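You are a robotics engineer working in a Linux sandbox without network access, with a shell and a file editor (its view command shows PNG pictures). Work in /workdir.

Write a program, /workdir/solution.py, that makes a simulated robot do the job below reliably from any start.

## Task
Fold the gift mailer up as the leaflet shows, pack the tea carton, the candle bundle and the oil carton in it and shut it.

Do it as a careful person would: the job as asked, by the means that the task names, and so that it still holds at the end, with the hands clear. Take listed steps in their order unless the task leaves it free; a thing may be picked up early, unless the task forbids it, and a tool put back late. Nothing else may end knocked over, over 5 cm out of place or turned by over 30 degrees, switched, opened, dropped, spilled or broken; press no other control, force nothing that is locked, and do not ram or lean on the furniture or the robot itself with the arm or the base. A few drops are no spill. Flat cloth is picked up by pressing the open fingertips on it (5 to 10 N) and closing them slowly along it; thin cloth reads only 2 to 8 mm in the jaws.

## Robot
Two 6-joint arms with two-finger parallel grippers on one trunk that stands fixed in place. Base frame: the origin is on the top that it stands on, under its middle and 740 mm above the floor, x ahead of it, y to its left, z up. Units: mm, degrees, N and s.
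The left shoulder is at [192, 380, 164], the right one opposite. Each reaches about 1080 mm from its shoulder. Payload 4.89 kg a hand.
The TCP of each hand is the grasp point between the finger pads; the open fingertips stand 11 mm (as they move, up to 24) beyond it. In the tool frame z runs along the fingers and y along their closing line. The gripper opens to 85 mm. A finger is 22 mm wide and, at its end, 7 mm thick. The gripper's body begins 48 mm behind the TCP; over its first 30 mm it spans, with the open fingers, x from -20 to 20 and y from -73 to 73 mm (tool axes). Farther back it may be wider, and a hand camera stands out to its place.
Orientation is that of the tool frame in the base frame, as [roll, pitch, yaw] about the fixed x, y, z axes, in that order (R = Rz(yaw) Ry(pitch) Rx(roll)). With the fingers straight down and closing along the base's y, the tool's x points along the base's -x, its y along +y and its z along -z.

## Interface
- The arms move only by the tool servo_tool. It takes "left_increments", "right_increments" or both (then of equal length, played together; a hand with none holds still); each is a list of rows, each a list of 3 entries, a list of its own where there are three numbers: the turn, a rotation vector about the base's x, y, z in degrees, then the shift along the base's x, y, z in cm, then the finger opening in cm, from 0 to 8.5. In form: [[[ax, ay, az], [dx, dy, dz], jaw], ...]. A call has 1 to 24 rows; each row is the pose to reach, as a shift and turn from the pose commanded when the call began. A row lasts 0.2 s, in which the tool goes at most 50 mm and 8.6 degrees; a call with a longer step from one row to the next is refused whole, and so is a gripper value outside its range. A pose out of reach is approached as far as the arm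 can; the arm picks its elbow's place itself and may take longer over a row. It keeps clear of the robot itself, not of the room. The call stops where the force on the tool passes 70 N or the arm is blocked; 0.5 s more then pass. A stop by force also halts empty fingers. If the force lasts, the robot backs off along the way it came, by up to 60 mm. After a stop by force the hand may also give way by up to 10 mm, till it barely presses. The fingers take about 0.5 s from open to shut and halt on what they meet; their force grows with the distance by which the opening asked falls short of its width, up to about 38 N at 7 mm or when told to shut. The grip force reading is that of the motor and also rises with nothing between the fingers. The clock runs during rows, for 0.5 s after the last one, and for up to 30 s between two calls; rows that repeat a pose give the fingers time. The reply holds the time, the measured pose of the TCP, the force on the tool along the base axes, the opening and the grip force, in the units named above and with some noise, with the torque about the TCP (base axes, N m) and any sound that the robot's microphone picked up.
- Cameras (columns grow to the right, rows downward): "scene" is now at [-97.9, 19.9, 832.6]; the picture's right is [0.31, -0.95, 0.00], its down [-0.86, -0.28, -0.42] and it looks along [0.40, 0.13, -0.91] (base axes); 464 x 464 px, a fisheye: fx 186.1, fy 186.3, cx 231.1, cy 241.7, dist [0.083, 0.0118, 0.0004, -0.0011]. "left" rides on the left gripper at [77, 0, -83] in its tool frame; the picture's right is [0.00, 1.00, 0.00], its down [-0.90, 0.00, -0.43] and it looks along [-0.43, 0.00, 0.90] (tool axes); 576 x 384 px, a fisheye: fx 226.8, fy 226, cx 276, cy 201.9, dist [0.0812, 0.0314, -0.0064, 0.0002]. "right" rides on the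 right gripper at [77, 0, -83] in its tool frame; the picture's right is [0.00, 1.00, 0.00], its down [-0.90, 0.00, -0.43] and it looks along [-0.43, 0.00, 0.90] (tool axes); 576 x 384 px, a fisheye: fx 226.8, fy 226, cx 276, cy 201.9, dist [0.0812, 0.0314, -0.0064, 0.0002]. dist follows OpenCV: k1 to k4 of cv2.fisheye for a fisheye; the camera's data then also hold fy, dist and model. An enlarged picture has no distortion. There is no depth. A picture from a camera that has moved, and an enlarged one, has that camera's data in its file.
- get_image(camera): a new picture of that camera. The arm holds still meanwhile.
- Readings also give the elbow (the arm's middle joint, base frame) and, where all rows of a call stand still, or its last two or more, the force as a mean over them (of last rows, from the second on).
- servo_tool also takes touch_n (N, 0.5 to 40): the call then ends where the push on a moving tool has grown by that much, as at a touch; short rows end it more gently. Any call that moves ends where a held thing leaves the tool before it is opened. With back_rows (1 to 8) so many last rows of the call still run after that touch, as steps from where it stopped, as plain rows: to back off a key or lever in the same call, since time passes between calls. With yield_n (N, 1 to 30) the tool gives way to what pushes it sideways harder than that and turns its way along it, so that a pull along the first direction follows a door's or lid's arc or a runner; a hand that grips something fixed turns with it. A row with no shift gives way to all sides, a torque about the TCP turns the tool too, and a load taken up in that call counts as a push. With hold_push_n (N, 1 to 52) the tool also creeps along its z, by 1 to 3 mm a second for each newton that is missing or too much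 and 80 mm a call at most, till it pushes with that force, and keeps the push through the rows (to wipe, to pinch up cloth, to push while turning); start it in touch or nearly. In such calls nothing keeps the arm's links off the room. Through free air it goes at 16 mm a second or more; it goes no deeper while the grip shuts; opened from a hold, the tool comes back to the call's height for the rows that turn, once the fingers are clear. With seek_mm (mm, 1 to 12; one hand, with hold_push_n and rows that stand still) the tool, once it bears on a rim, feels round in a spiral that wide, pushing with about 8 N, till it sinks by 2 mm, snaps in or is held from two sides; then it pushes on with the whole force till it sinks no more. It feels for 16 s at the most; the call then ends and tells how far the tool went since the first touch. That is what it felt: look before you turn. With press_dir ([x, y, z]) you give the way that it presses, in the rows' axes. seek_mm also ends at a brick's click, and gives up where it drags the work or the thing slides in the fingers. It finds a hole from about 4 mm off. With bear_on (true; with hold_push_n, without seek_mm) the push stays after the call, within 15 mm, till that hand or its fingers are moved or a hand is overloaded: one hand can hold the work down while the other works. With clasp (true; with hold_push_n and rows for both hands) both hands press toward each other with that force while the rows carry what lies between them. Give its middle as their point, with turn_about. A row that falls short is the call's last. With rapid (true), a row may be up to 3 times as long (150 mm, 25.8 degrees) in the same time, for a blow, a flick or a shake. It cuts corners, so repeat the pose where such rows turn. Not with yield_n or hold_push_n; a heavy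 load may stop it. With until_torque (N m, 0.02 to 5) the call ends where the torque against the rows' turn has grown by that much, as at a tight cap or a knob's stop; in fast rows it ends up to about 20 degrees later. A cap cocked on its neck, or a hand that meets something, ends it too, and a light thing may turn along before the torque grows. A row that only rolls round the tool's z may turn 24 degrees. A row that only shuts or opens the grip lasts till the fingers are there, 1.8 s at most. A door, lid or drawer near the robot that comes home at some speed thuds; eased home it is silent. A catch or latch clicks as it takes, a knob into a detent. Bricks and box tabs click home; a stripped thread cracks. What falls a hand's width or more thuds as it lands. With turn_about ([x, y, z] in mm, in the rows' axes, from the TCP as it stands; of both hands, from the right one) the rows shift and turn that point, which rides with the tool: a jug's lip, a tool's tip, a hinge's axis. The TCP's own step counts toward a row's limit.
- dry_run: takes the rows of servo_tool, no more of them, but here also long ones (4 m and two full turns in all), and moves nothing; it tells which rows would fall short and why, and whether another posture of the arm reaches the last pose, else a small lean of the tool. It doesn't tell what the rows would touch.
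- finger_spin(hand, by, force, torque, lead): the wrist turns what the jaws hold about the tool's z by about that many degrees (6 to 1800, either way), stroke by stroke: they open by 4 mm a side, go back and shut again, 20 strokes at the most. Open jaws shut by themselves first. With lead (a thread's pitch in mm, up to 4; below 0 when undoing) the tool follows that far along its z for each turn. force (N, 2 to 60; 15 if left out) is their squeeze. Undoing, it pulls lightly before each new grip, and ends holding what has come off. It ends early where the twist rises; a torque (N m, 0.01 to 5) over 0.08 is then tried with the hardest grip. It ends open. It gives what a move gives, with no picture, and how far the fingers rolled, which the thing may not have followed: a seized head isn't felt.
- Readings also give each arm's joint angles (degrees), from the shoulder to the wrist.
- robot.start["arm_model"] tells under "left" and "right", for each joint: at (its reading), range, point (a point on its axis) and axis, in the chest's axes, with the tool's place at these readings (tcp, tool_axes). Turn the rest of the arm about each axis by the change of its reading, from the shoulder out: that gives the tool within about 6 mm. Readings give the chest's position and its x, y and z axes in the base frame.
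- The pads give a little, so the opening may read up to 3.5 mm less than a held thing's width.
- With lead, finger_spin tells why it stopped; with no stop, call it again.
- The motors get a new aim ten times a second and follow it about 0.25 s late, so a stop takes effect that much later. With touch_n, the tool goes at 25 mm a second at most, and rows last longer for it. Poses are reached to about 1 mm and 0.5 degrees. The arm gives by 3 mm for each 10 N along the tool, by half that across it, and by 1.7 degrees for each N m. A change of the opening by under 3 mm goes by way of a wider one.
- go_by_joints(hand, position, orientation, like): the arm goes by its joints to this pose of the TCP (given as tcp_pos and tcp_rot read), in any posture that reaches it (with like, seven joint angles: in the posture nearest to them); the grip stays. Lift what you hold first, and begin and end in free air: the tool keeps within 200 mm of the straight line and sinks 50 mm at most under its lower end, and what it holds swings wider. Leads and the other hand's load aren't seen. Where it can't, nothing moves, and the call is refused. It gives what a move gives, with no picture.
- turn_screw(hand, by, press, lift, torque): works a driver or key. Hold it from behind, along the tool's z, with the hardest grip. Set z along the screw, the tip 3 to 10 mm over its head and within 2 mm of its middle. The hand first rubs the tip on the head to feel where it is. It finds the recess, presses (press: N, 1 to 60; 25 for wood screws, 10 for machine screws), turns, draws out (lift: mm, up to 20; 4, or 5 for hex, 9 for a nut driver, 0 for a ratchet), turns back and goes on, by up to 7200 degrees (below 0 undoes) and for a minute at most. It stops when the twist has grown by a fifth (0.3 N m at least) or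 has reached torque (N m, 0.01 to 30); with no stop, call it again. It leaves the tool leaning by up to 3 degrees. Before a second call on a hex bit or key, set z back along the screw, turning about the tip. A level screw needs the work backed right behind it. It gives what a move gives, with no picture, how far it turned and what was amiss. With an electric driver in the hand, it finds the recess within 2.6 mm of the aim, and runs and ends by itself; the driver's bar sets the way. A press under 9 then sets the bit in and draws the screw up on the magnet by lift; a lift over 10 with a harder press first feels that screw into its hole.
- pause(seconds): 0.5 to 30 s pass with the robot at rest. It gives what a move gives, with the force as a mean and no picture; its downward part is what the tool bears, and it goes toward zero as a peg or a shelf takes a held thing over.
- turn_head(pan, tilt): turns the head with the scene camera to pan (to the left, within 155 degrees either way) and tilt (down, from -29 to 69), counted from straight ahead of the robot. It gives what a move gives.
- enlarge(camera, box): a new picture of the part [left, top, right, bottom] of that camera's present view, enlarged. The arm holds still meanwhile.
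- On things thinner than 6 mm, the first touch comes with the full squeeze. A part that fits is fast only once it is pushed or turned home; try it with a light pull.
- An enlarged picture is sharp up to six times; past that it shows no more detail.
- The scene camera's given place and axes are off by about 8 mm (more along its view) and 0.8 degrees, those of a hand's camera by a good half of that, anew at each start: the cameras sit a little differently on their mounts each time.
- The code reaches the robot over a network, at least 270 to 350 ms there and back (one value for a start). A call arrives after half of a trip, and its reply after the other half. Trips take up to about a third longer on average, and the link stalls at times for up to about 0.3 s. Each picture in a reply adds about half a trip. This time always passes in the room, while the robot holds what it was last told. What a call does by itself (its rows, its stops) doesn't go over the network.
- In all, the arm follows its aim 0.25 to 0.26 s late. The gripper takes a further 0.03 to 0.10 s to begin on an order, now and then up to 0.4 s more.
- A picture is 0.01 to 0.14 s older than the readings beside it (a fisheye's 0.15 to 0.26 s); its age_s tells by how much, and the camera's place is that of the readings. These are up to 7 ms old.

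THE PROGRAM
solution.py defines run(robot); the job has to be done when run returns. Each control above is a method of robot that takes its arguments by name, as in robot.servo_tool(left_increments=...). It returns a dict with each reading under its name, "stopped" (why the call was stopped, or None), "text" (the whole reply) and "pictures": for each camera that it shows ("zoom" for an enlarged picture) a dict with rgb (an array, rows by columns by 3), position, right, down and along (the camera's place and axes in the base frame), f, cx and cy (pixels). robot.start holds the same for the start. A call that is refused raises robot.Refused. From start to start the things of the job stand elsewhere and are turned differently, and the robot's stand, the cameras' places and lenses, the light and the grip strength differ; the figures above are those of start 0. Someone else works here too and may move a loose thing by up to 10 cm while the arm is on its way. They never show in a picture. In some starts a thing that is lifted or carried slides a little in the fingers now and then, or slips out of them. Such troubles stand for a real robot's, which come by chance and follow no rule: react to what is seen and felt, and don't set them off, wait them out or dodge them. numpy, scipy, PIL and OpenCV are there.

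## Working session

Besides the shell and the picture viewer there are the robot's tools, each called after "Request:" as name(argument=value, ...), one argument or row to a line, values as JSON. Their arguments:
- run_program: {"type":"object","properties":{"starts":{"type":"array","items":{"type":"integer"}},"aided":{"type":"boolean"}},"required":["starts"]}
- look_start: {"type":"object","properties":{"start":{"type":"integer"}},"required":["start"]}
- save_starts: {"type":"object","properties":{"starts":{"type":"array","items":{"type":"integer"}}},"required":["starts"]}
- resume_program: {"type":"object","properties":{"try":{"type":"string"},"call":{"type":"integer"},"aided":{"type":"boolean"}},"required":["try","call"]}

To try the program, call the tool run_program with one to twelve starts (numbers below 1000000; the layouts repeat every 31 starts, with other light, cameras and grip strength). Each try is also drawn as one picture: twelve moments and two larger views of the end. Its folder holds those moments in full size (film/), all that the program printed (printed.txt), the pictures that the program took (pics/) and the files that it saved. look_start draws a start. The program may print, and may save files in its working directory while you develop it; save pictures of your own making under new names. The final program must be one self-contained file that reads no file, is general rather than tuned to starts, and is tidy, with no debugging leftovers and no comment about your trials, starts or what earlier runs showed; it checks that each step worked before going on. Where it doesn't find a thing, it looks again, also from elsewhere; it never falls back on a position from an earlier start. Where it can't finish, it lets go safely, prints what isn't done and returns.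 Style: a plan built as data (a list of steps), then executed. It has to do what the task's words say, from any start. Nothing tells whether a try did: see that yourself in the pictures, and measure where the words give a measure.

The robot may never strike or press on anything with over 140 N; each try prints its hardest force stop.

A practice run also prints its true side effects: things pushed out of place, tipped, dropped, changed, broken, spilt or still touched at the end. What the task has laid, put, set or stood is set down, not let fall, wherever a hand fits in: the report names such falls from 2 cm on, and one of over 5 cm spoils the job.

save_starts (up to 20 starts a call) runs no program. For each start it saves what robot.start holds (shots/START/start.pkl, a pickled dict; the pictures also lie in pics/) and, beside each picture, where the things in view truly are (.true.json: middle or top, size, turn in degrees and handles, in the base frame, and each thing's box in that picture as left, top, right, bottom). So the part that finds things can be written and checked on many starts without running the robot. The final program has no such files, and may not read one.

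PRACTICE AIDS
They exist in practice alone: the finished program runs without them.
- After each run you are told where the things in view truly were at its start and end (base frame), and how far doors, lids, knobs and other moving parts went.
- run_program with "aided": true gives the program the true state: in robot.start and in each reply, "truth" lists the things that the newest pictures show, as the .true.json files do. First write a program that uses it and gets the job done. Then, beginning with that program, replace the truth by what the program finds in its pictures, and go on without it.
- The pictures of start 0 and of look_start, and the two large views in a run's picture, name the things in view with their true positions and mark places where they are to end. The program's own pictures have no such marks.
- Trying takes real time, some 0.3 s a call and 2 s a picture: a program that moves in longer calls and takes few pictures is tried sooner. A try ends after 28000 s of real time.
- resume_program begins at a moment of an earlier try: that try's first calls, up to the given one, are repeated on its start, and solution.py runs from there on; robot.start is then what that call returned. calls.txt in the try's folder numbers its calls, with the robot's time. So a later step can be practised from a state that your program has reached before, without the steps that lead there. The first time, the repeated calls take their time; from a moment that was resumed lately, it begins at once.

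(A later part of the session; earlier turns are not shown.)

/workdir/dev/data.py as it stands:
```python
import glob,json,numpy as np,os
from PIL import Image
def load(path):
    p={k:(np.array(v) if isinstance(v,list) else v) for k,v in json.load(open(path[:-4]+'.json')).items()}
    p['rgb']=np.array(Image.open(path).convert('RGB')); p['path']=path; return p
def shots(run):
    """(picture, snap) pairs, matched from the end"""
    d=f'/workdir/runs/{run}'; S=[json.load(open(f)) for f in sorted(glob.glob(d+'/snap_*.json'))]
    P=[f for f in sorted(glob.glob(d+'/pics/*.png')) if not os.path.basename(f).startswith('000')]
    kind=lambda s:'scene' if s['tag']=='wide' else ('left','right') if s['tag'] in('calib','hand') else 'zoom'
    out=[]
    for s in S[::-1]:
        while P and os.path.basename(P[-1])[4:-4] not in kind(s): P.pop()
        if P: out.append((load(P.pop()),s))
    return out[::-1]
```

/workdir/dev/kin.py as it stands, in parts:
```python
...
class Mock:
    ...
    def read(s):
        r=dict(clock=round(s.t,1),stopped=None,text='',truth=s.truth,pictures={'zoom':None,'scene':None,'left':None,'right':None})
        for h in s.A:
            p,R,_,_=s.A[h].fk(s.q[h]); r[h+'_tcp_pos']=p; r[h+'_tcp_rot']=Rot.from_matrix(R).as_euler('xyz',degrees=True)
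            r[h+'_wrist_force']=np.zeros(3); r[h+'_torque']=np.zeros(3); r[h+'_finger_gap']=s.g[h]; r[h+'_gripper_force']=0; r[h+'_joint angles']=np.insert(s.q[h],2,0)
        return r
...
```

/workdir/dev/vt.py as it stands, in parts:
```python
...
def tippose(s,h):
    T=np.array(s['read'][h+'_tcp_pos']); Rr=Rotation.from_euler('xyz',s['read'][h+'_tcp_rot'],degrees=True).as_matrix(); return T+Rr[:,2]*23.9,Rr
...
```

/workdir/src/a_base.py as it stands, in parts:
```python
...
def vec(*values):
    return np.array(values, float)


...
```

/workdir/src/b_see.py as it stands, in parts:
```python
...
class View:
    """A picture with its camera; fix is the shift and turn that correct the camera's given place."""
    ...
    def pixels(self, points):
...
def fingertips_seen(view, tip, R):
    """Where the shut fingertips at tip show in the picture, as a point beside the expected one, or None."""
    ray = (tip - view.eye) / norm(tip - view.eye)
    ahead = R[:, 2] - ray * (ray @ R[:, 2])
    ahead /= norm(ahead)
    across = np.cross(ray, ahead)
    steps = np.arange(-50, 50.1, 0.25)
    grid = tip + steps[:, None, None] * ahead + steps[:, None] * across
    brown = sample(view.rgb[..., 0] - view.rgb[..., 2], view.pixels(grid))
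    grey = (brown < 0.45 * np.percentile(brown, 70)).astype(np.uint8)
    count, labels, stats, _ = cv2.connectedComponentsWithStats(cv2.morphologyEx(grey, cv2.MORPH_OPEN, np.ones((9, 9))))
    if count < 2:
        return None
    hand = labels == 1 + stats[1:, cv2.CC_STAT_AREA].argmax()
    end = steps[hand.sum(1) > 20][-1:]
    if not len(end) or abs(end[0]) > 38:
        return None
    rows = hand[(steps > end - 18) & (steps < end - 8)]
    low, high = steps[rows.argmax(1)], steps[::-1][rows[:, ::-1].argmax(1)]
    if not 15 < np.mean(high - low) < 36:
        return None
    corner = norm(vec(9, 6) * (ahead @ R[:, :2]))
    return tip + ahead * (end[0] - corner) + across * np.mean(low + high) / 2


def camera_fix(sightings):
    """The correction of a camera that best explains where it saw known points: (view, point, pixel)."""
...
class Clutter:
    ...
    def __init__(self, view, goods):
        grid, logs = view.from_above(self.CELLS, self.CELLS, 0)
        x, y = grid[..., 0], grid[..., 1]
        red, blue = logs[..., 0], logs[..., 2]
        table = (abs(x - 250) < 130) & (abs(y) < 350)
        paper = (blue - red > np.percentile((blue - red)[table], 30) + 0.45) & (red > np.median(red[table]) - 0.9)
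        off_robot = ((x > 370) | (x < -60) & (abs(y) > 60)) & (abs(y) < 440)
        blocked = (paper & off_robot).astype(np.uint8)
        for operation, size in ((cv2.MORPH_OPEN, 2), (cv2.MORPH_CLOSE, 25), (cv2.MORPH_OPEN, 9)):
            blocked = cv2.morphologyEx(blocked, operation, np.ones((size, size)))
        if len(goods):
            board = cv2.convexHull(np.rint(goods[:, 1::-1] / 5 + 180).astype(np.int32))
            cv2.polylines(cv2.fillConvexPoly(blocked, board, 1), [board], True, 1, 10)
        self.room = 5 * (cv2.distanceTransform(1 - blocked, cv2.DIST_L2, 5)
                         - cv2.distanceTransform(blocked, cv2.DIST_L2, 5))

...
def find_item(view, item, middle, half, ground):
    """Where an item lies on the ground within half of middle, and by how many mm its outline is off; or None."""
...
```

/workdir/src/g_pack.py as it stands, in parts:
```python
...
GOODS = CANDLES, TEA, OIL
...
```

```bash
    R, outward = aim(camera), box.R @ toward(out)
    start = vec(*edge, 0) + toward(out) * 15
    hand.go(box.key(start + Z * 110, R), box.key(start + Z * 22, R))
    hand.lower(box.key(start + Z * 6, R, 0, 12))
    hand.go(box.key(start + Z * 2, R, 0, 4))
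    hand.press(3, 6)
    distance = (hand.tip - box(start)) @ outward + 8 + force / 2.6
    for _ in range(6):
        hand.press(3, max(2, int(distance / 2)), -outward * distance)
        missing = force - hand.force @ outward
        if missing < 2.5:
            break
        distance = min(4, missing / 2.2)
    else:
        raise Trouble('the fingers do not meet the edge of the flap')
    here = hand.here
    hand.go(*[here._replace(tip=here.tip + (Z * sin(angle) - outward * (1 - cos(angle))) * radius)
              for angle in np.linspace(0, top, int(top / 2.4) + 1)[1:]],
            hold_push_n=force, press_dir=(-outward * cos(top / 2) - Z * sin(top / 2)).tolist())
    tip = hand.here.tip
    hand.go(Key(tip + outward * 20 + Z * 8, here.R, 0, 8), Key(vec(*(tip + outward * 55)[:2], 45), here.R))


def overfold(box, hand, key, inward, top):
    """Fold a wall far past upright and wait, so that it springs back to upright."""
    hand.go(*[key(angle) for angle in (100, 115, 130)], *[key(angle, 2.5) for angle in (140, 150, top + 3)])
    onward = box.R @ (inward * sin(top) + Z * cos(top))
    for _ in range(4):
        short = (key(top).tip - hand.tip) @ onward
        if short < 1 or norm(hand.force) > 35:
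            break
        hand.shift(onward * min(5, short * 1.3), 4)
    hand.rig.pause(DWELL)
    hand.go(*[key(angle) for angle in (140, 120, 100, 90)])


def raise_front(job):
    hand, box, u = job.hands[RIGHT], job.box, -30

    def under(v, z, step):
        return leaning(box, -90, 180, vec(u, -v, z), 40, 0, step)

    def key(angle, step=12):
        lean = np.interp(angle, [70, 90, 110, 130, 150], [40, 35, 25, 15, 10])
        return behind_wall(box, -90, 180, vec(u, -61.5, 1.5), angle, 54 - 6 * ramp(angle, 35, 110), lean, step)

    hand.travel(box.key((u, -170, 130), aim(180)))
    if job.angles['front'] < 15:
        lift_edge(box, hand, (u, -128), -90, 180, 67, 48)
    hand.go(under(142, 32, 30), under(135, 10, 12), under(123, 11, 6), under(117, 22, 6), key(35), key(70), key(90))
    overfold(box, hand, key, Y, 150)
    hand.shift(box.R @ vec(-10, -25, 110), 3)
    job.park(hand)


def raise_back(job):
    """Get under the tuck flap, swing the lid up with the back wall, then fold the wall over from below the lid."""
    hand, box = job.hands[LEFT], job.box
    room = ramp(box.c[0], 380, 290)
    u = 35 * room

    def under(v, z, lean, skew, step=20):
        return leaning(box, 90, 180, vec(u, v, z), lean, -skew * room, step)

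    def arc(angle, radius, step=25):
        return under(61.5 + radius * cos(angle), 1.5 + radius * sin(angle), 42, 25 * ramp(angle, 100, 40), step)

    hand.travel(box.key((u, 326, 150), aim(180)))
    if job.angles['back'] < 15:
        lift_edge(box, hand, (u, 311), 90, 180, 62, 66)
        hand.go(under(325, 40, 40, 25), under(319, 11, 40, 25, 15), under(305, 12, 40, 25, 6), arc(7, 238, 8),
                arc(13, 231, 12), *[arc(angle, 228 + 0.08 * angle) for angle in range(20, 101, 10)],
                *[arc(angle, 237, 40) for angle in (90, 75, 60, 45)])
    hand.go(arc(38, 280, 40), under(280, 20, 50, 25, 40), under(170, 20, 50, 25, 40), under(135, 26, 50, 25, 15),
            under(110, 38, 50, 20, 15), under(85, 50, 50, 10, 15), under(63, 54, 50, 0, 15))
    overfold(box, hand, lambda angle, step=12: behind_wall(box, 90, 180, vec(u, 61.5, 1.5), angle, 53, 48, step), -Y, 161)
    hand.go(under(120, 35, 50, 15), under(200, 35, 50, 25, 30), under(290, 120, 30, 25, 45),
            box.key((u, 300, 300), aim(180)))
    job.park(hand)


def side_hand(job, side):
    """The hand at that side of the mailer, the sign of u there, and the heading outward."""
    return job.hands[side], SIDES[side], 90 - 90 * SIDES[side]


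def step_aside(job, side):
    hand, sign, out = side_hand(job, side)
    hand.travel(job.box.key((230 * sign, 0, 190), aim(45 * sign - 90, 10, out)), 190)


def fold_ear(job, side, end):
    """Sweep the ear of the front (-1) or back (1) wall round into the box."""
    (hand, sign, out), box = side_hand(job, side), job.box

    def pose(angle):
        if end > 0:
            low = ramp(angle, 60, -40)
            return aim(out + 25 * low * sign, 28 + 17 * low, out + 25 * low * sign)
        camera = out + sign * (min(angle, 130) - 90)
        return aim(camera, 11 if 10 < angle < 80 else 15, camera)

    def key(angle, z, clear=0, radius=45, step=12):
        along, onward = vec(sign * cos(angle), -end * sin(angle), 0), vec(-sign * sin(angle), -end * cos(angle), 0)
        R = pose(angle)
        tip = behind(vec(94 * sign, 61.5 * end, 0) + along * radius - onward * (CARD / 2 + clear), onward, R)
        return box.key((*tip[:2], z + droop(R)), R, 0, step)

    step_aside(job, side)
    if end > 0:
        hand.go(box.key((165 * sign, 30, 100), pose(90)), key(0, 70, 0, 100, 45), key(-40, 12, 0, 95, 30),
                key(-42, 8, 12, 80, 20), key(-42, 7, 10, 50))
    else:
        hand.go(box.key((165 * sign, 0, 100), pose(90)), key(-35, 85, 14, 45, 45), key(-35, 7, 12, 45, 30))
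    hand.go(*[key(*row) for row in ((-30, 7), (-15, 7), (0, 7), (15, 9), (30, 13), (50, 17), (70, 19))])
    hand.go(*[key(*row) for row in ((90, 19), (110, 18), (130, 17), (156, 16))])
    job.rig.pause(DWELL)
    hand.go(*[key(*row) for row in ((140, 12), (120, 8), (100, 6), (80, 6))],
            box.key((135 * sign, 15 * end, 45), pose(90)), box.key((160 * sign, 25 * (end > 0), 100), pose(90)))
    step_aside(job, side)


def square_walls(job, side):
    """Nudge the back and the front wall upright, so that the side walls can close over their ears."""
    (hand, sign, out), box = side_hand(job, side), job.box
    R, beside = aim(out - 40 * sign, 52, 90 - 40 * sign), box.key((230 * sign, 0, 140), aim(out - 45 * sign, 15, out))

    def back(u, v, z, step=30):
        return box.key(behind(vec(u * sign, v, z), Z * 0.5 - Y, R), R, 0, step)

    def front(v, z, step=30):
        return leaning(box, -90, out, vec(60 * sign, -v, z), 10, 0, step)

    way = [back(240, 110, 70, 45), back(175, 120, 22), back(110, 115, 22), back(72, 85, 38)]
    hand.go(*way, back(70, 61, 42, 5))
    hand.go(*way[::-1], beside, front(90, 130, 45), front(90, 52), front(61, 52, 6))
    hand.go(front(90, 52), front(90, 130), beside)


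def raise_side(job, side):
    """Swing the side wall up from its far edge, then push it upright from outside."""
    (hand, sign, out), box = side_hand(job, side), job.box

    def under(u, z, lean, skew, step=20):
        return leaning(box, out, -90, vec(u * sign, 0, z), lean, 1.3 * skew * sign, step)

    def arc(angle, radius, step=20):
        return under(98.5 + radius * cos(angle), 1.5 + radius * sin(angle), 40, 28 * ramp(angle, 90, 40), step)

    step_aside(job, side)
    if job.angles[side + ' outer'] < 15:
        if job.angles[side + ' inner'] < 15:
            lift_edge(box, hand, (238.3 * sign, 0), out, -90, 68, 66)
        hand.go(under(252, 40, 40, 28), under(246, 11, 40, 28, 15), under(232, 12, 40, 28, 6), arc(11, 126, 8),
                arc(18, 120, 12), *[arc(angle, 117 + 0.03 * angle) for angle in (25, 35, 45)])
        hand.go(*[arc(angle, 117 + 0.03 * angle) for angle in (55, 65, 75, 85, 95, 105, 112)])
        hand.go(*[arc(angle, 120, 40) for angle in (90, 75, 60, 45)], under(200, 50, 50, 28, 30))
    if job.angles[hand.other.name + ' outer'] < 80:
        square_walls(job, side)
    hand.go(under(230, 60, 50, 28, 40), under(185, 18, 50, 28, 30), under(150, 22, 50, 28),
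            under(125, 36, 48, 22, 15), under(110, 48, 42, 10, 15), under(99, 58, 35, 0, 15))


def roll_side(job, side):
    """One finger keeps the outer wall up while the other rolls the inner wall in; then press the tabs home."""
    (hand, sign, out), box = side_hand(job, side), job.box
    clicks = job.rig.clicks

    def ray(angle):
        return toward(out) * cos(angle) + Z * sin(angle)

    def key(angle, radius, lean, outside):
        touch = vec(97 * sign, 0, 69.5) + ray(min(165, angle - 15)) * 7 + ray(angle) * radius + ray(angle - 90) * 5.5
        gap = np.clip((outside - touch[0] * sign) / cos(lean) - 3.5, 0, 75)
        return box.key(touch + ray(-lean) * (gap / 2 + 3.5), aim(-90, lean, out), gap, 8)

    def pinch(gap, u=95, step=45):
        return box.key((u * sign, 20, 26), aim(-90, 28, -90), gap, step)

    hand.go(leaning(box, out, -90, vec(98 * sign, 0, 80), 35, 0, 8), *[key(*row) for row in (
        (120, 12, 32, 110), (135, 12, 30, 112), (150, 13, 28, 112), (165, 15, 27, 110), (180, 17, 27, 106),
        (195, 20, 27, 103))])
    hand.go(*[key(*row) for row in ((210, 26, 24, 102), (225, 32, 16, 101), (240, 40, 8, 101), (255, 45, 3, 101))])
    hand.go(box.key((90 * sign, 0, 26), aim(-90), 25), pinch(25, 90))
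    for force in (20, 28, 36, 0, 20, 32, 45):
        if job.rig.clicks >= clicks + 2:
            break
        if not force or hand.gap > 20:
            hand.go(pinch(14, step=2), *[pinch(0)] * 3)
            hand.go(pinch(8), pinch(8))
        if force:
            hand.press(force, 6)
    here = hand.here
    hand.go(*[Key(here.tip + Z * 4, here.R, 30)] * 2, Key(here.tip + Z * 90, here.R, 30))
    step_aside(job, side)
E
cat > src/g_pack.py <<'E'

# ---------------------------------------------------------------- packing

# bridge: the widest gap in its colour, in cells; edges: where its outline lies, as a share of its height;
# grip: how far above its underside the fingertips take it. It is set down at place, tilted toward a heading
# so that the knuckles clear the walls.
Item = namedtuple('Item', 'name size colour bridge edges grip place tilt to')
CANDLES = Item('candle bundle', vec(110, 40, 21), yellow, 45, 0.3, 4.5, Frame(-20, -30, 0), 20, 90)
TEA = Item('tea carton', vec(104, 52, 19), green, 12, 0.5, 9, Frame(-20, 28, 0), 19, -90)
OIL = Item('oil carton', vec(78, 27, 24), purple, 12, 0.5, 10, Frame(63, 2, 90), 19, 180)
GOODS = CANDLES, TEA, OIL
# Places from which the left hand's camera overlooks the table beside the arm; the right hand mirrors them.
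LOOKOUTS = [(270, 650), (380, 520), (70, 760), (330, 250)]
GROUND = 6


def overlook(job, items):
    """Look for these items with the hand cameras, first on the side where they or the mailer were seen."""
    found = {}
    side = job.last_seen.get(items[0].name, job.box).c[1]
    for hand in sorted(job.hands.values(), key=lambda hand: -hand.side * side):
        for x, y in LOOKOUTS:
            spot = vec(x, y * hand.side, 240)
            hand.travel(Key(spot, aim(-90 * hand.side if y > 400 else 180), 85), 240)
            view = View(job.rig.picture(hand.name))
            for item in items:
                seen = find_item(view, item, spot, 380, GROUND)
                if seen and seen[1] < found.get(item.name, (None, 6))[1]:
                    found[item.name] = seen
            if len(found) == len(items):
                job.last_seen.update({name: seen[0] for name, seen in found.items()})
                return hand
        job.park(hand)
    raise Trouble('not seen: ' + ', '.join(item.name for item in items if item.name not in found))


def survey(job):
    """Find the mailer, the goods and what else stands about."""
    job.look()
    job.park(overlook(job, GOODS))
    job.look_round()
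    job.clutter = Clutter(job.wide, np.array([job.last_seen[item.name](item.size * (a, b, 0) / 2)
                                              for item in GOODS for a in (-1, 1) for b in (-1, 1)]))
    job.site = choose_site(job.clutter)


def grasp_for(hand, place):
    """The item's frame, turned to suit the wrist, and the tool's pose in it: near the arm's base it leans away."""
    out = place.c - hand.base
    place = max(place, Frame(*place.c[:2], place.yaw + 180), key=lambda frame: hand.ease(frame.key((0, 0, 0), aim(0))))
    return place, aim(0, 28 * ramp(norm(out), 285, 190), 180 * (place.R[:, 0] @ out < 0))


def clenched(key, width):
    """The same TCP with the fingers told to shut harder than on a thing of this width."""
    return key._replace(tip=key.tip + key.R[:, 2] * (tip_length(width - 10) - tip_length(width)), gap=width - 10)


def pick(job, item):
    """Take the item up; tell the hand and the tool's pose relative to the item."""
    place, width = job.last_seen[item.name], item.size[1]
    hand = job.hands[LEFT if place.c[1] > 0 else RIGHT]
    for _ in range(4):
        place, R = grasp_for(hand, place)
        hand.travel(place.key(Z * 15 - R[:, 2] * 110, R, width + 24), 150)
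        job.rig.pause(0.5)
        seen = find_item(View(job.rig.picture(hand.name)), item, place.c, 220, GROUND)
        if seen is None or seen[1] > 6:
            job.park(hand)
            overlook(job, [item])
            raise Trouble(f'the {item.name} has moved')
        before, place = place, grasp_for(hand, seen[0])[0]
        job.last_seen[item.name] = place
        if seen[1] < 2.5 and place.near(before, 12, 8):
            break
    hand.go(place.key(Z * 45 - R[:, 2] * 5, R, width + 24))
    hand.go(place.key(Z * (droop(R) - 3), R, width + 24, 3), touch_n=3)
    ground = hand.tip[2] - droop(R)
    if ground > 12:
        raise Trouble(f'a finger came down on the {item.name}')
    hand.believe()
    key = place.key(Z * (ground + max(item.grip, droop(R) + 1)), R, width + 24)
    hand.go(key, key._replace(gap=width + 6), *[clenched(key, width)] * 3)
    if not width - 5 < hand.opening < width + 4:
        raise Trouble(f'the {item.name} is not between the fingers')
    return hand, R


def put_in(job, item):
    hand, grasp = pick(job, item)
    width = item.size[1]

    def key(box, half_turn, back, step):
        tilt, low_side = turn(toward(item.to + 90) * item.tilt), toward(item.to) * width / 2
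        R = tilt @ turn(Z * (item.place.yaw + half_turn)) @ grasp
        tip = item.place.c + Z * CARD + low_side + tilt @ (Z * item.grip - low_side)
        return clenched(box.key(tip - R[:, 2] * back, R, width, step), width)

    half_turn = max(0, 180, key=lambda angle: hand.ease(key(job.box, angle, 0, 0)))
    try:
        hand.shift(Z * 25, 3, holding=True)
        beside = Key(job.box(-190 * hand.side, -20, 120), key(job.box, half_turn, 0, 0).R, width - 10, 40)
        hand.go(*hand.route(beside._replace(tip=beside.tip - Z * 55), 60, 280), beside, holding=True)
        job.look()
        if not job.box.near(job.site.main, 110, 30):
            raise Trouble('the mailer has moved')
        hand.go(key(job.box, half_turn, 110, 40), key(job.box, half_turn, 75, 25), holding=True)
        hand.believe()
        hand.go(key(job.box, half_turn, 14, 15), touch_n=8, holding=True)
        hand.go(key(job.box, half_turn, -4, 3), touch_n=3, holding=True)
    finally:
        if hand.opening > width - 6 and hand.tip[2] > 30:
            put_aside(job, hand, item, grasp)
    if hand.opening < width - 6 or hand.opening > width + 6:
        raise Trouble(f'the {item.name} did not go in')
    here = Key(hand.tip + Z * 1.5, hand.R, width + 6)
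    hand.go(*[here] * 4)
    hand.go(here._replace(tip=here.tip - here.R[:, 2] * 30, step=10), here._replace(tip=here.tip - here.R[:, 2] * 130))
    step_aside(job, hand.name)


def put_aside(job, hand, item, grasp):
    """Set what the hand holds down on the table beside the mailer."""
    width, place = item.size[1], Frame(280, 300 * hand.side, -90)
    place = grasp_for(hand, place)[0]
    hand.shift(-hand.R[:, 2] * max(0, 130 - hand.tip[2]), 4)
    hand.go(*hand.route(place.key(Z * 50, grasp, width - 10, 30), 120, 280))
    hand.go(place.key(Z * 0, grasp, width - 10, 3), touch_n=3)
    hand.go(*[Key(hand.tip, hand.R, width + 20)] * 4)
    hand.lift_off()
    job.last_seen[item.name] = place


def is_packed(job, item):
    """Whether the item lies on the mailer's floor, clear of where the wings and the tuck flap go."""
    job.look()
    view = job.close_view([job.box(u, v, 20) for u in (-130, 130) for v in (-100, 100)], 4)
    seen = find_item(view, item, job.box.c, 130, CARD)
    if not seen:
        return False
    corners = job.box.local(seen[0](item.size * [(a, b, 0) for a in (-0.5, 0.5) for b in (-0.5, 0.5)]))
    return seen[1] < 8 and abs(corners[:, :2]).max(0)[0] < 86 and abs(corners[:, 1]).max() < 64
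E
python3 - <<'E'
s=open('/workdir/src/d_job.py').read()
s=s.replace('''    def withdraw(self):''','''    def release(self):
        """Lift the hand that holds the mailer down."""
        if self.holder:
            hand, self.holder = self.holder[0], None
            hand.lift_off()
            self.park(hand, height=220)

    def withdraw(self):''')
open('/workdir/src/d_job.py','w').write(s)
E
cat > src/h_lid.py <<'E'

# ---------------------------------------------------------------- the lid
# Lid angles are slopes here: 0 lies flat behind the box, 90 stands upright, 180 is shut.

LID_HINGE, LID_LENGTH, WORKING_SLOPE = vec(0, 65, 69.4), 119.5, 58


def slope(angle):
    return vec(0, cos(angle), sin(angle))


def astride(hand, angle):
    """The tool with its wrist up that slope, closing across it, and its camera toward the hand's own side."""
    return aim(90 + 90 * hand.side, 90 - angle, 90)


def on_tuck(box, hand, lid, tuck, gap=0, back=0, step=25):
    """The fingers astride the free edge of the tuck flap."""
    R = turn(slope(lid + tuck + 90) * 15 * hand.side) @ astride(hand, lid + tuck)
    return box.key(LID_HINGE + slope(lid) * LID_LENGTH + slope(lid + tuck) * 28 - R[:, 2] * back, R, gap, step)


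def pinch_tuck(job, hand):
    lid, tuck = job.angles['back'] + job.angles['lid'], job.angles['tuck']
    hand.travel(job.box.key((-120 * hand.side, 150, 290), astride(hand, lid + tuck), 70), 290)
    box = job.hover(hand, on_tuck(Frame(0, 0, 0), hand, lid, tuck, 70, 82), 250)
    key = partial(on_tuck, box, hand, lid, tuck)
    hand.go(key(70), key(10), *[key(0)] * 3)
    hand.go(on_tuck(box, hand, WORKING_SLOPE, 0))


def fold_wing(job, side):
    """The other hand holds the lid by its tuck flap while this one folds the wing over."""
    hand, sign, out = side_hand(job, side)
    step_aside(job, side)
    pinch_tuck(job, hand.other)
    box, R, face = job.box, aim(20 * sign - 90, 40, out + 20 * sign), slope(WORKING_SLOPE + 90)

    def key(angle, radius=45, clear=0, step=14):
        along, onward = X * sign * cos(angle) + face * sin(angle), face * cos(angle) - X * sign * sin(angle)
        point = LID_HINGE + slope(WORKING_SLOPE) * 66 + X * sign * 87 + along * radius - onward * (CARD / 2 + clear)
        return box.key(behind(point, onward, R), R, 0, step)

    hand.go(box.key((220 * sign, 60, 170), R), key(0, 110, 25, 30), key(0, 42, 22), *map(key, range(0, 81, 20)))
    hand.go(key(100), key(120), key(135), key(152, step=5))
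    job.rig.pause(DWELL)
    hand.go(*map(key, (135, 115, 95, 75)), box.key((220 * sign, 30, 170), R))
    step_aside(job, side)
    hand.other.go(*[on_tuck(box, hand.other, WORKING_SLOPE, 0, 60, back) for back in (0, 82)],
                  box.key((-220 * sign, 120, 280), astride(hand.other, WORKING_SLOPE)))
    step_aside(job, hand.other.name)


def hold_wall(job, side):
    """Bear on the top of a side wall with both fingertips, well apart."""
    hand, sign, out = side_hand(job, side)
    R, gap = aim(out, 18, out), 55
    tip = vec(104 * sign, -22, 71)
    box = job.hover(hand, (tip + (40 * sign, 0, 70), R, gap), 190)
    hand.go(box.key(tip + Z * 25, R, gap))
    hand.lower(box.key(tip + Z * 6, R, gap, 10))
    job.holder = hand, None
    hand.press(30, 5, bear_on=True)
    if abs(hand.tip[2] - tip[2]) > 7 or hand.force[2] < 18:
        raise Trouble('the hand does not bear on the wall')


def fold_tuck(job):
    hand = job.hands[RIGHT]
    pinch_tuck(job, hand)
    key = partial(on_tuck, job.box, hand)
    hand.go(*[key(WORKING_SLOPE + (30 - WORKING_SLOPE) * share, 125 * share) for share in np.linspace(0, 1, 9)[1:]])
    job.rig.pause(DWELL)
    hand.go(*[key(30 + 45 * share, 125 - 55 * share) for share in np.linspace(0, 1, 7)[1:]])
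    hand.go(key(75, 70, 50), key(75, 70, 70), key(75, 70, 70, 57))


def shut_lid(job):
    """One finger tips the lid over, the other steers the tuck flap in behind the front wall."""
    hand, box = job.hands[RIGHT], job.box

    def on_lid(lid, wrist, gap=0, along=83.5, step=12):
        touch = LID_HINGE + slope(lid) * along - slope(lid + 90) * CARD / 2
        return box.key(touch + slope(wrist + 90) * gap / 2, astride(hand, wrist), gap, step)

    def on_both(lid, tuck):
        corner = LID_HINGE + slope(lid) * LID_LENGTH
        rear = corner - slope(lid) * 36 - slope(lid + 90) * CARD / 2
        front = corner + slope(lid + tuck) * 36 - slope(lid + tuck + 90) * CARD / 2
        return box.key((rear + front) / 2, astride(hand, lid + tuck / 2 - 90), norm(front - rear), 12)

    hand.go(box.key((30, 20, 290), astride(hand, 100)), box.key((0, 150, 260), astride(hand, 75)),
            on_lid(46, 60, 0, 140, 30), on_lid(48, 60, 0, 98, 30))
    hand.go(*[on_lid(lid, 58, 0, 95) for lid in (60, 75, 90, 105, 115)])
    hand.go(on_lid(122, 58, 0, 88), on_lid(128, 62), on_lid(134, 68, 68))
    hand.go(*[on_both(138, tuck) for tuck in (80, 95, 105, 114)])
    hand.go(*[on_both(lid, 112) for lid in (145, 150, 155, 160)])
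    hand.go(*[on_lid(lid, wrist, 65) for lid, wrist in ((160, 120), (160, 100), (162, 78), (170, 78), (177, 78))])
    hand.press(12, 6)
    hand.shift(Z * 60, 4)
    step_aside(job, RIGHT)
    job.release()
E
cat > src/i_plan.py <<'E'

# ---------------------------------------------------------------- the plan

Step = namedtuple('Step', 'name acts check', defaults=(None,))
TRIES = 4

FRONT_HOLD = Hold(LEFT, (45, 25), aim(45, 27, 15))
BACK_HOLD = Hold(RIGHT, (-20, -28), aim(-90), ((-20, -37), aim(-90, 16, -90)))
LEFT_HOLD = Hold(LEFT, (-30, 0), aim(180, 18, 180))
RIGHT_HOLD = Hold(RIGHT, (30, 0), aim(0, 18, 0))
INNER_LEFT_HOLD = Hold(LEFT, (-45, 0), aim(180, 8, 180))


def act(function, *arguments):
    return lambda job: function(job, *arguments)


def shows(names, *rows):
    """A check: of these states of these hinges, the picture shows the last."""
    states = [dict(zip(names, np.atleast_1d(row))) for row in rows]
    return lambda job: job.look(states) is states[-1]


def ear_step(side, end, hold):
    name = f"{side} {'back' if end > 0 else 'front'} ear"
    return Step(f'fold the {name} in', [to_main_site, act(hold_down, hold), act(fold_ear, side, end)],
                shows([name], -42, -10, 20, 45, 82))


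def side_step(side, hold):
    return Step(f'raise the {side} wall and lock its tabs',
                [to_main_site, act(hold_down, hold), act(raise_side, side), act(roll_side, side)],
                shows([side + ' outer', side + ' top', side + ' inner'],
                      (0, 0, 0), (0, 0, 24), (39, 0, 25), (51, 20, 45), (51, 42, 65), (90, 82, 97)))


def pack_step(item):
    return Step(f'pack the {item.name}', [Job.release, to_main_site, act(put_in, item)], act(is_packed, item))


def wing_step(side):
    return Step(f'fold the {side} wing in', [to_main_site, act(fold_wing, side)], shows([side + ' wing'], 0, 30, 60, 90))


PLAN = [
    Step('set the camera right', [calibrate]),
    Step('find the mailer and the goods', [survey]),
    Step('raise the front wall', [bring_within_reach, act(hold_down, FRONT_HOLD), raise_front, Job.release],
         shows(['front', 'left front ear', 'right front ear'], 0 * Z, (18, 0, 0), (40, 0, 0), (60, 0, 0), (83, -10, -10))),
    Step('raise the back wall', [to_back_site, act(hold_down, BACK_HOLD), raise_back, Job.release],
         shows(['back', 'lid', 'tuck', 'left back ear', 'right back ear'],
               (0, 0, 0, 0, 0), (0, 0, 15, 0, 0), (45, 0, 10, 0, 0), (65, -15, 8, -15, -15), (86, -30, 6, -42, -42))),
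    ear_step(RIGHT, 1, LEFT_HOLD),
    ear_step(RIGHT, -1, LEFT_HOLD),
    ear_step(LEFT, 1, RIGHT_HOLD),
    ear_step(LEFT, -1, RIGHT_HOLD),
    side_step(LEFT, RIGHT_HOLD),
    side_step(RIGHT, INNER_LEFT_HOLD),
    *map(pack_step, GOODS),
    wing_step(RIGHT),
    wing_step(LEFT),
    Step('tuck the flap in and shut the lid', [to_main_site, act(hold_wall, LEFT), fold_tuck, shut_lid],
         shows(['lid', 'tuck'], (-30, 6), (-28, 70), (0, 70), (25, 70), (50, 70), (70, 80), (92, 88))),
]


def carry_out(job, step):
    """Do a step till its check passes; after a trouble the hands withdraw, and it begins with a fresh look."""
    troubled = False
    for _ in range(TRIES):
        try:
            if troubled and step.check and step.check(job):
                return True
            for action in step.acts:
                action(job)
            if not step.check or step.check(job):
                return True
            troubled = False
            print(f'It did not work to {step.name}.')
        except Trouble as trouble:
            troubled = True
            print(f'Trouble while trying to {step.name}: {trouble}.')
            job.withdraw()
    return False


def run(robot):
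    job = Job(robot)
    for number, step in enumerate(PLAN):
        if not carry_out(job, step):
            print('Not done: ' + '; '.join(left.name for left in PLAN[number:]) + '.')
            break
    else:
        print('The mailer is folded, packed and shut.')
    job.withdraw()
E
cat > dev/dbg.py <<'E'


# ================= development add-on
import json
TN={'front wall':'front','back wall':'back','tuck flap':'tuck','lid':'lid'}
for _s in SIDES:
    for _a,_b in (('front ear',)*2,('back ear',)*2,('lid wing','wing'),('outer wall','outer'),('wall top','top'),('inner wall','inner')): TN[f'{_s} {_a}']=f'{_s} {_b}'
class D: T={}; n=-1; job=None; verbose=0; first=None; last=None; fix=None; setup=None; tag=''
def _note(r):
    D.n+=1
    for t in r.get('truth') or []: D.T[t['name'].replace('gift mailer ','')]=dict(t,n=D.n)
def tbox():
    t=D.T['gift mailer']; return Frame(*t['centre'][:2],t['yaw'])
def hinges(all=False):
    ab=lambda n:''.join(w[0] for w in TN[n].replace('wing','G').split()).upper()
    return ' '.join(f"{ab(n)}{t['now']:.0f}" for n,t in sorted(D.T.items()) if n in TN and (all or t['n']==D.n) and abs(t['now'])>0.5 and abs(t['now']-D.shown.get(n,0))>2.5 and not D.shown.update({n:t['now']}))
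D.shown={}
def state():
    if 'gift mailer' not in D.T: return ''
    m=D.T['gift mailer']; return f"{m['centre'][0]:.0f},{m['centre'][1]:.0f},y{m['yaw']:.0f}"+(f" t{m['tilt']}" if m['tilt'] else '')+' '+hinges()
def goods():
    if 'gift mailer' not in D.T: return ''
    B=tbox(); return ' | '.join(f"{n[:3]} {np.round(B.local(vec(*t['centre']))).astype(int).tolist()} y{wrap(t['yaw']-B.yaw):.0f} t{t['tilt']}" for n,t in D.T.items() if n in [i.name for i in GOODS] and norm(B.local(vec(*t['centre'])))<200)
_call=Rig.call
def call(self,control,**k):
    r=_call(self,control,**k); _note(r)
    for a,b in r.items():
        if 'out of reach' in a: print(f'  [{D.n}] SHORT',a[:5],str(b)[:110])
    if r.get('stopped') and 'as much as was asked' not in r['stopped']: print(f'  [{D.n}] STOP',r['stopped'][:100])
    if r.get('heard'): print(f'  [{D.n}] heard',r['heard'])
    if r.get('pictures') and control in('enlarge','get_image') and r.get('truth'):
        j=D.job; json.dump(dict(tag=D.tag,cam='zoom' if control=='enlarge' else k['camera'],truth=r['truth'],fix=j.fix,angles=j.angles,box=None if j.box is None else j.box.row,read={a:r[a] for a in r if 'tcp' in a or 'gap' in a}),open(f'snap_{D.n:03d}.json','w'),default=lambda a:np.asarray(a).tolist())
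    if D.verbose and control=='servo_tool' and D.job.box is not None:
        B=D.job.box; o=f"  [{D.n}]"
        for h in self.hands.values():
            if h.name+'_increments' in k or D.verbose>1: o+=f" {h.name[0].upper()}:{','.join('%.0f'%x for x in B.local(h.tip))} F({','.join('%.0f'%x for x in h.force@B.R)}) g{h.opening:.0f}"
        print(o,'touch'*bool(r['stopped']),'|',state())
    return r
Rig.call=call
_look=Job.look
def look(self,states=({},)):
    n=D.n; s=_look(self,states); e=(self.box.row-tbox().row) if 'gift mailer' in D.T else 0*Z; e[2]=wrap(e[2])
    if len(states)>1 or abs(e).max()>2.5 or D.n>n+1 or not D.T: print(f"  [{D.n}] look{D.n-n} err {e.round(1).tolist() if D.T else self.box.row.round().tolist()} {[int(a) for a in s.values()]} | {state()}")
    return s
Job.look=look
_plan=plan_push
def plan_push(*a):
    r=_plan(*a); print(f'  [{D.n}] push',*r,'from',a[0].row.round().tolist()); return r
_find=find_item
def find_item(view,item,*a):
    r=_find(view,item,*a); t=D.T.get(item.name)
    if r is None: print(f'  [{D.n}] no',item.name[:3])
    elif t:
        e=r[0].row-(*t['centre'][:2],t['yaw']); e[2]=(e[2]+90)%180-90
        if D.verbose or abs(e).max()>5 or r[1]>2.5: print(f'  [{D.n}] find',item.name[:3],e.round(0).tolist(),round(r[1],1))
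    return r
_out=carry_out
def carry_out(job,step):
    D.tag=step.name; ok=_out(job,step); print(f"[{D.n}] t={job.rig.reading['clock']:.0f} {'ok' if ok else 'FAILED'} {step.name}",goods() if 'pack' in step.name or 'shut' in step.name else job.fix.round(2).tolist() if 'camera' in step.name else '')
    return ok
_init=Job.__init__
def init(self,robot):
    _init(self,robot); D.job=self; _note(robot.start)
Job.__init__=init
_run=run
def run(robot):
    names=[s.name for s in PLAN]; idx=lambda w:[i for i,n in enumerate(names) if w in n][0]
    if D.last: del PLAN[idx(D.last)+1:]
    if D.first:
        def resume(job):
            job.fix=np.array(D.fix); job.wide=View(job.rig.picture('scene'),job.fix).sort_colours(); job.box=tbox()
            job.angles.update({TN[n]:t['now'] for n,t in D.T.items() if n in TN and abs(t['now'])>2})
            job.last_seen={i.name:Frame(*D.T[i.name]['centre'][:2],D.T[i.name]['yaw']) for i in GOODS if i.name in D.T}
            for h in job.hands.values():
                if h.gap<1.5: h.gap=0
            job.clutter=Clutter(job.wide,[]); job.site=choose_site(job.clutter)
            if D.setup: D.setup(job)
        PLAN[:idx(D.first)]=[Step('resume',[resume])]
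    _run(robot)
E
cat > mk.sh <<'E'
#!/bin/bash
# mk.sh            -> final program; mk.sh 'python' -> with development add-on and these settings
cd /workdir; cat src/*.py | python3 -c "
import sys,re; print(re.sub(r'\n+# -------','\n\n\n# -------',sys.stdin.read()),end='')" > solution.py
if [ $# -gt 0 ]; then cat dev/dbg.py >> solution.py; echo "$1" >> solution.py; fi
python3 -m py_compile solution.py
E
./mk.sh ''; python3 -m pyflakes solution.py 2>/dev/null | head; wc solution.py
python3 - <<'E'
s=open('/workdir/dev/vt.py').read()
s=s.replace("exec(open('/workdir/src/a_base.py').read()+open('/workdir/src/b_see.py').read())","exec(''.join(open(f).read() for f in sorted(glob.glob('/workdir/src/*.py'))))")
open('/workdir/dev/vt.py','w').write(s)
E
cat > /tmp/t3.py <<'E'
import sys,time; sys.path.insert(0,'/workdir/dev')
from vt import *
for r in ('066_start5','066_start9','066_start13'):
  for p,s in shots(r):
    if s['tag']=='hand':
        o=''
        for it in GOODS:
            t=[t for t in s['truth'] if t['name']==it.name]; f=find_item(View(p),it,vec(300,650,0),380,6)
            if t and f: e=f[0].row-(*t[0]['centre'][:2],t[0]['yaw']); e[2]=(e[2]+90)%180-90; o+=f' {it.name[:3]} {e.round(1)} {f[1]:.1f}'
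            else: o+=f' {it.name[:3]} {bool(t)} {f}'
        print(r,o)
ims=[]
for r in ('066_start5','066_start9','066_start13','059_start6','060_start22','053_start16'):
    p,s=shots(r)[0]; v=View(p); c=Clutter(v,[]); g,L=v.from_above(c.CELLS,c.CELLS,0); a=(np.exp(L)-8).clip(0,255).astype(np.uint8); a[c.room<=0,0]=255
    ims.append(a[::-1,::-1][:280]); print(r,choose_site(c).main.row)
Image.fromarray(np.vstack([np.hstack(ims[:3]),np.hstack(ims[3:])])).save('/tmp/s.png')
E
python3 /tmp/t3.py
```

```text
 1639  9830 76457 solution.py
066_start5  can [2.6 2.3 0.3] 2.1 tea [-1.8  4.8  0.3] 0.7 oil [ 0.5  4.6 -0.4] 0.4
066_start5  can [2.4 3.2 1.1] 1.1 tea [-2.6  3.1  1. ] 2.2 oil [0.8 4.5 0. ] 0.4
066_start5  can [2.  5.3 0.6] 1.6 tea [-7.8  2.2  5.5] 6.2 oil [-0.8  6.8  0.7] 1.0
066_start9  can [ 0.8 -6.3  0.1] 1.8 tea [ 2.  -5.3 -0.5] 0.8 oil [ 2.9 -7.  -0.2] 0.7
066_start9  can [ 0.8 -5.9 -0. ] 2.0 tea [ 1.6 -5.2 -0.5] 0.7 oil [ 3.  -6.6 -0.2] 0.7
066_start9  can [ 2.  -5.6  0.7] 2.1 tea [ 2.1 -6.5 -2.8] 3.8 oil [ 2.9 -5.3 -0.1] 0.5
066_start13  can [ 3.6 -3.7 -1. ] 1.0 tea [ 6.1 -1.4 -0.9] 0.8 oil [ 4.6 -1.8 -1.2] 0.8
066_start13  can [ 3.7 -3.8 -1.1] 1.1 tea [ 6.1 -1.3 -1. ] 0.9 oil [ 4.7 -1.8 -1.3] 0.9
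066_start13  can [ 3.  -3.9 -1. ] 1.3 tea [ 7.3 -1.2 -1.1] 1.1 oil [  1.  -14.1   4.6] 4.7
066_start5 [315.   0. -90.]
066_start9 [315.   0. -90.]
066_start13 [315.   0. -90.]
059_start6 [300.   0. -90.]
060_start22 [255.   0. -90.]
053_start16 [315.   0. -90.]
```

View /tmp/s.png

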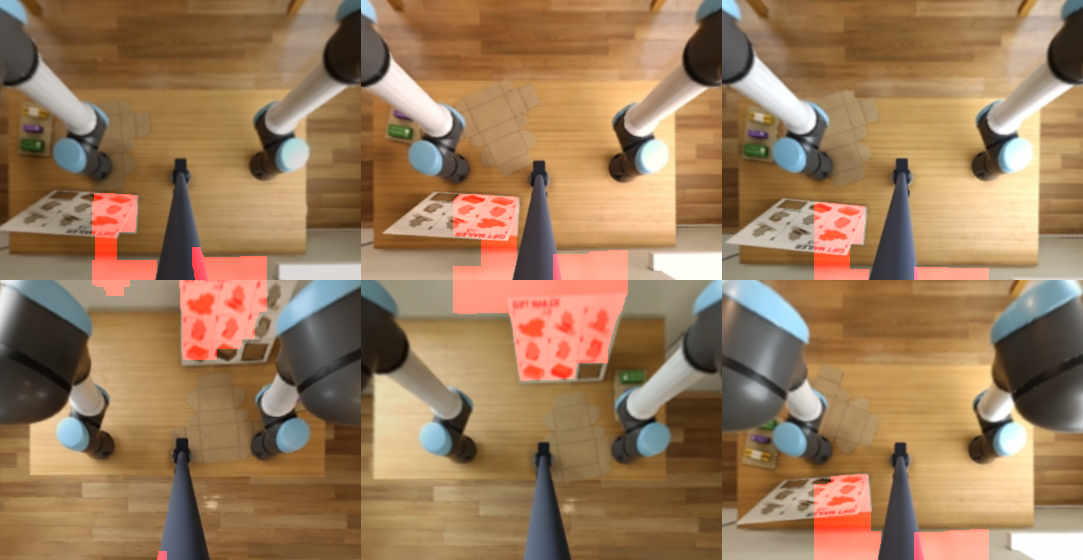

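```bash
cd /workdir; python3 - <<'E'
s=open('src/b_see.py').read()
s=s.replace('''        if len(goods):
            board =''','''        for outline in cv2.findContours(blocked, cv2.RETR_EXTERNAL, cv2.CHAIN_APPROX_SIMPLE)[0]:
            cv2.fillConvexPoly(blocked, cv2.convexHull(outline), 1)
        if len(goods):
            board =''').replace("+ 0.45) & (red > np.median","+ 0.4) & (red > np.median").replace("if not 15 < np.mean(high - low) < 36","if not 11 < np.mean(high - low) < 36")
open('src/b_see.py','w').write(s)
E
cat > /tmp/t3.py <<'E'
import sys,time; sys.path.insert(0,'/workdir/dev')
from vt import *
for r in ('066_start5','066_start9','066_start13'):
  D=[d for d in shots(r) if d[1]['tag']=='hand']; p,s=D[0]; v=View(p); tip,Rr=tippose(s,'left'); q=fingertips_seen(v,tip,Rr)
  if q is None: print('miss'); continue
  fix,res=camera_fix([(v,tip,v.pixels(q))]); print(((q-tip)@Rr).round(1),fix.round(1))
  for p,s in D:
        o=''
        for it in GOODS:
            t=[t for t in s['truth'] if t['name']==it.name]; f=find_item(View(p,fix),it,vec(300,650,0),380,8)
            if t and f: e=f[0].row-(*t[0]['centre'][:2],t[0]['yaw']); e[2]=(e[2]+90)%180-90; o+=f' {it.name[:3]} {e.round(1)} {f[1]:.1f}'
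        print(r,o)
E
python3 /tmp/t3.py; wc -l src/*
```

```text
[-2.1 -0.8 -1.5] [ 0.8 -2.2  1.   0.1  0.  -0. ]
066_start5  can [ 1.8 -1.8  0.4] 2.0 tea [-0.6  0.4  0.3] 0.6 oil [ 0.6  0.6 -0.2] 0.6
066_start5  can [ 1.2 -0.5  1.2] 1.1 tea [-1.5 -0.8  1. ] 2.3 oil [ 0.6  0.5 -0.3] 0.6
066_start5  can [0.6 0.2 0.8] 1.6 tea [-5.2 -2.5  3.4] 6.6 oil [0.  1.  0.8] 0.8
[ 3.6 -1.5  2.6] [ 1.4  4.1 -1.2 -0.1  0.  -0. ]
066_start9  can [-0.3 -2.4  0. ] 1.9 tea [-0.  -1.7 -0.4] 0.8 oil [ 1.6 -3.  -0.1] 0.7
066_start9  can [-0.4 -2.2  0.1] 1.9 tea [-0.1 -1.2 -0.3] 0.7 oil [ 1.4 -2.8 -0.3] 0.6
066_start9  can [ 1.2 -1.5  0.4] 2.1 tea [ 0.1 -2.4 -2.8] 3.6 oil [ 1.4 -1.1  0.2] 0.5
[ 2.  -2.   1.4] [ 1.9  2.2 -0.8 -0.1  0.  -0. ]
066_start13  can [ 1.4 -1.9 -0.9] 1.1 tea [ 3.9  0.3 -0.9] 0.9 oil [ 2.5 -0.1 -1.1] 0.8
066_start13  can [ 1.3 -1.6 -1.1] 1.2 tea [ 3.9  0.4 -1. ] 0.9 oil [ 2.6  0.1 -1.3] 0.8
066_start13  can [ 1.2 -2.2 -1.1] 1.3 tea [ 5.3  0.5 -1.5] 1.1 oil [ -1.1 -12.7   4.6] 4.8
  164 src/a_base.py
  279 src/b_see.py
  219 src/c_arms.py
  126 src/d_job.py
  186 src/e_slide.py
  241 src/f_fold.py
  142 src/g_pack.py
  102 src/h_lid.py
   95 src/i_plan.py
 1554 total
```

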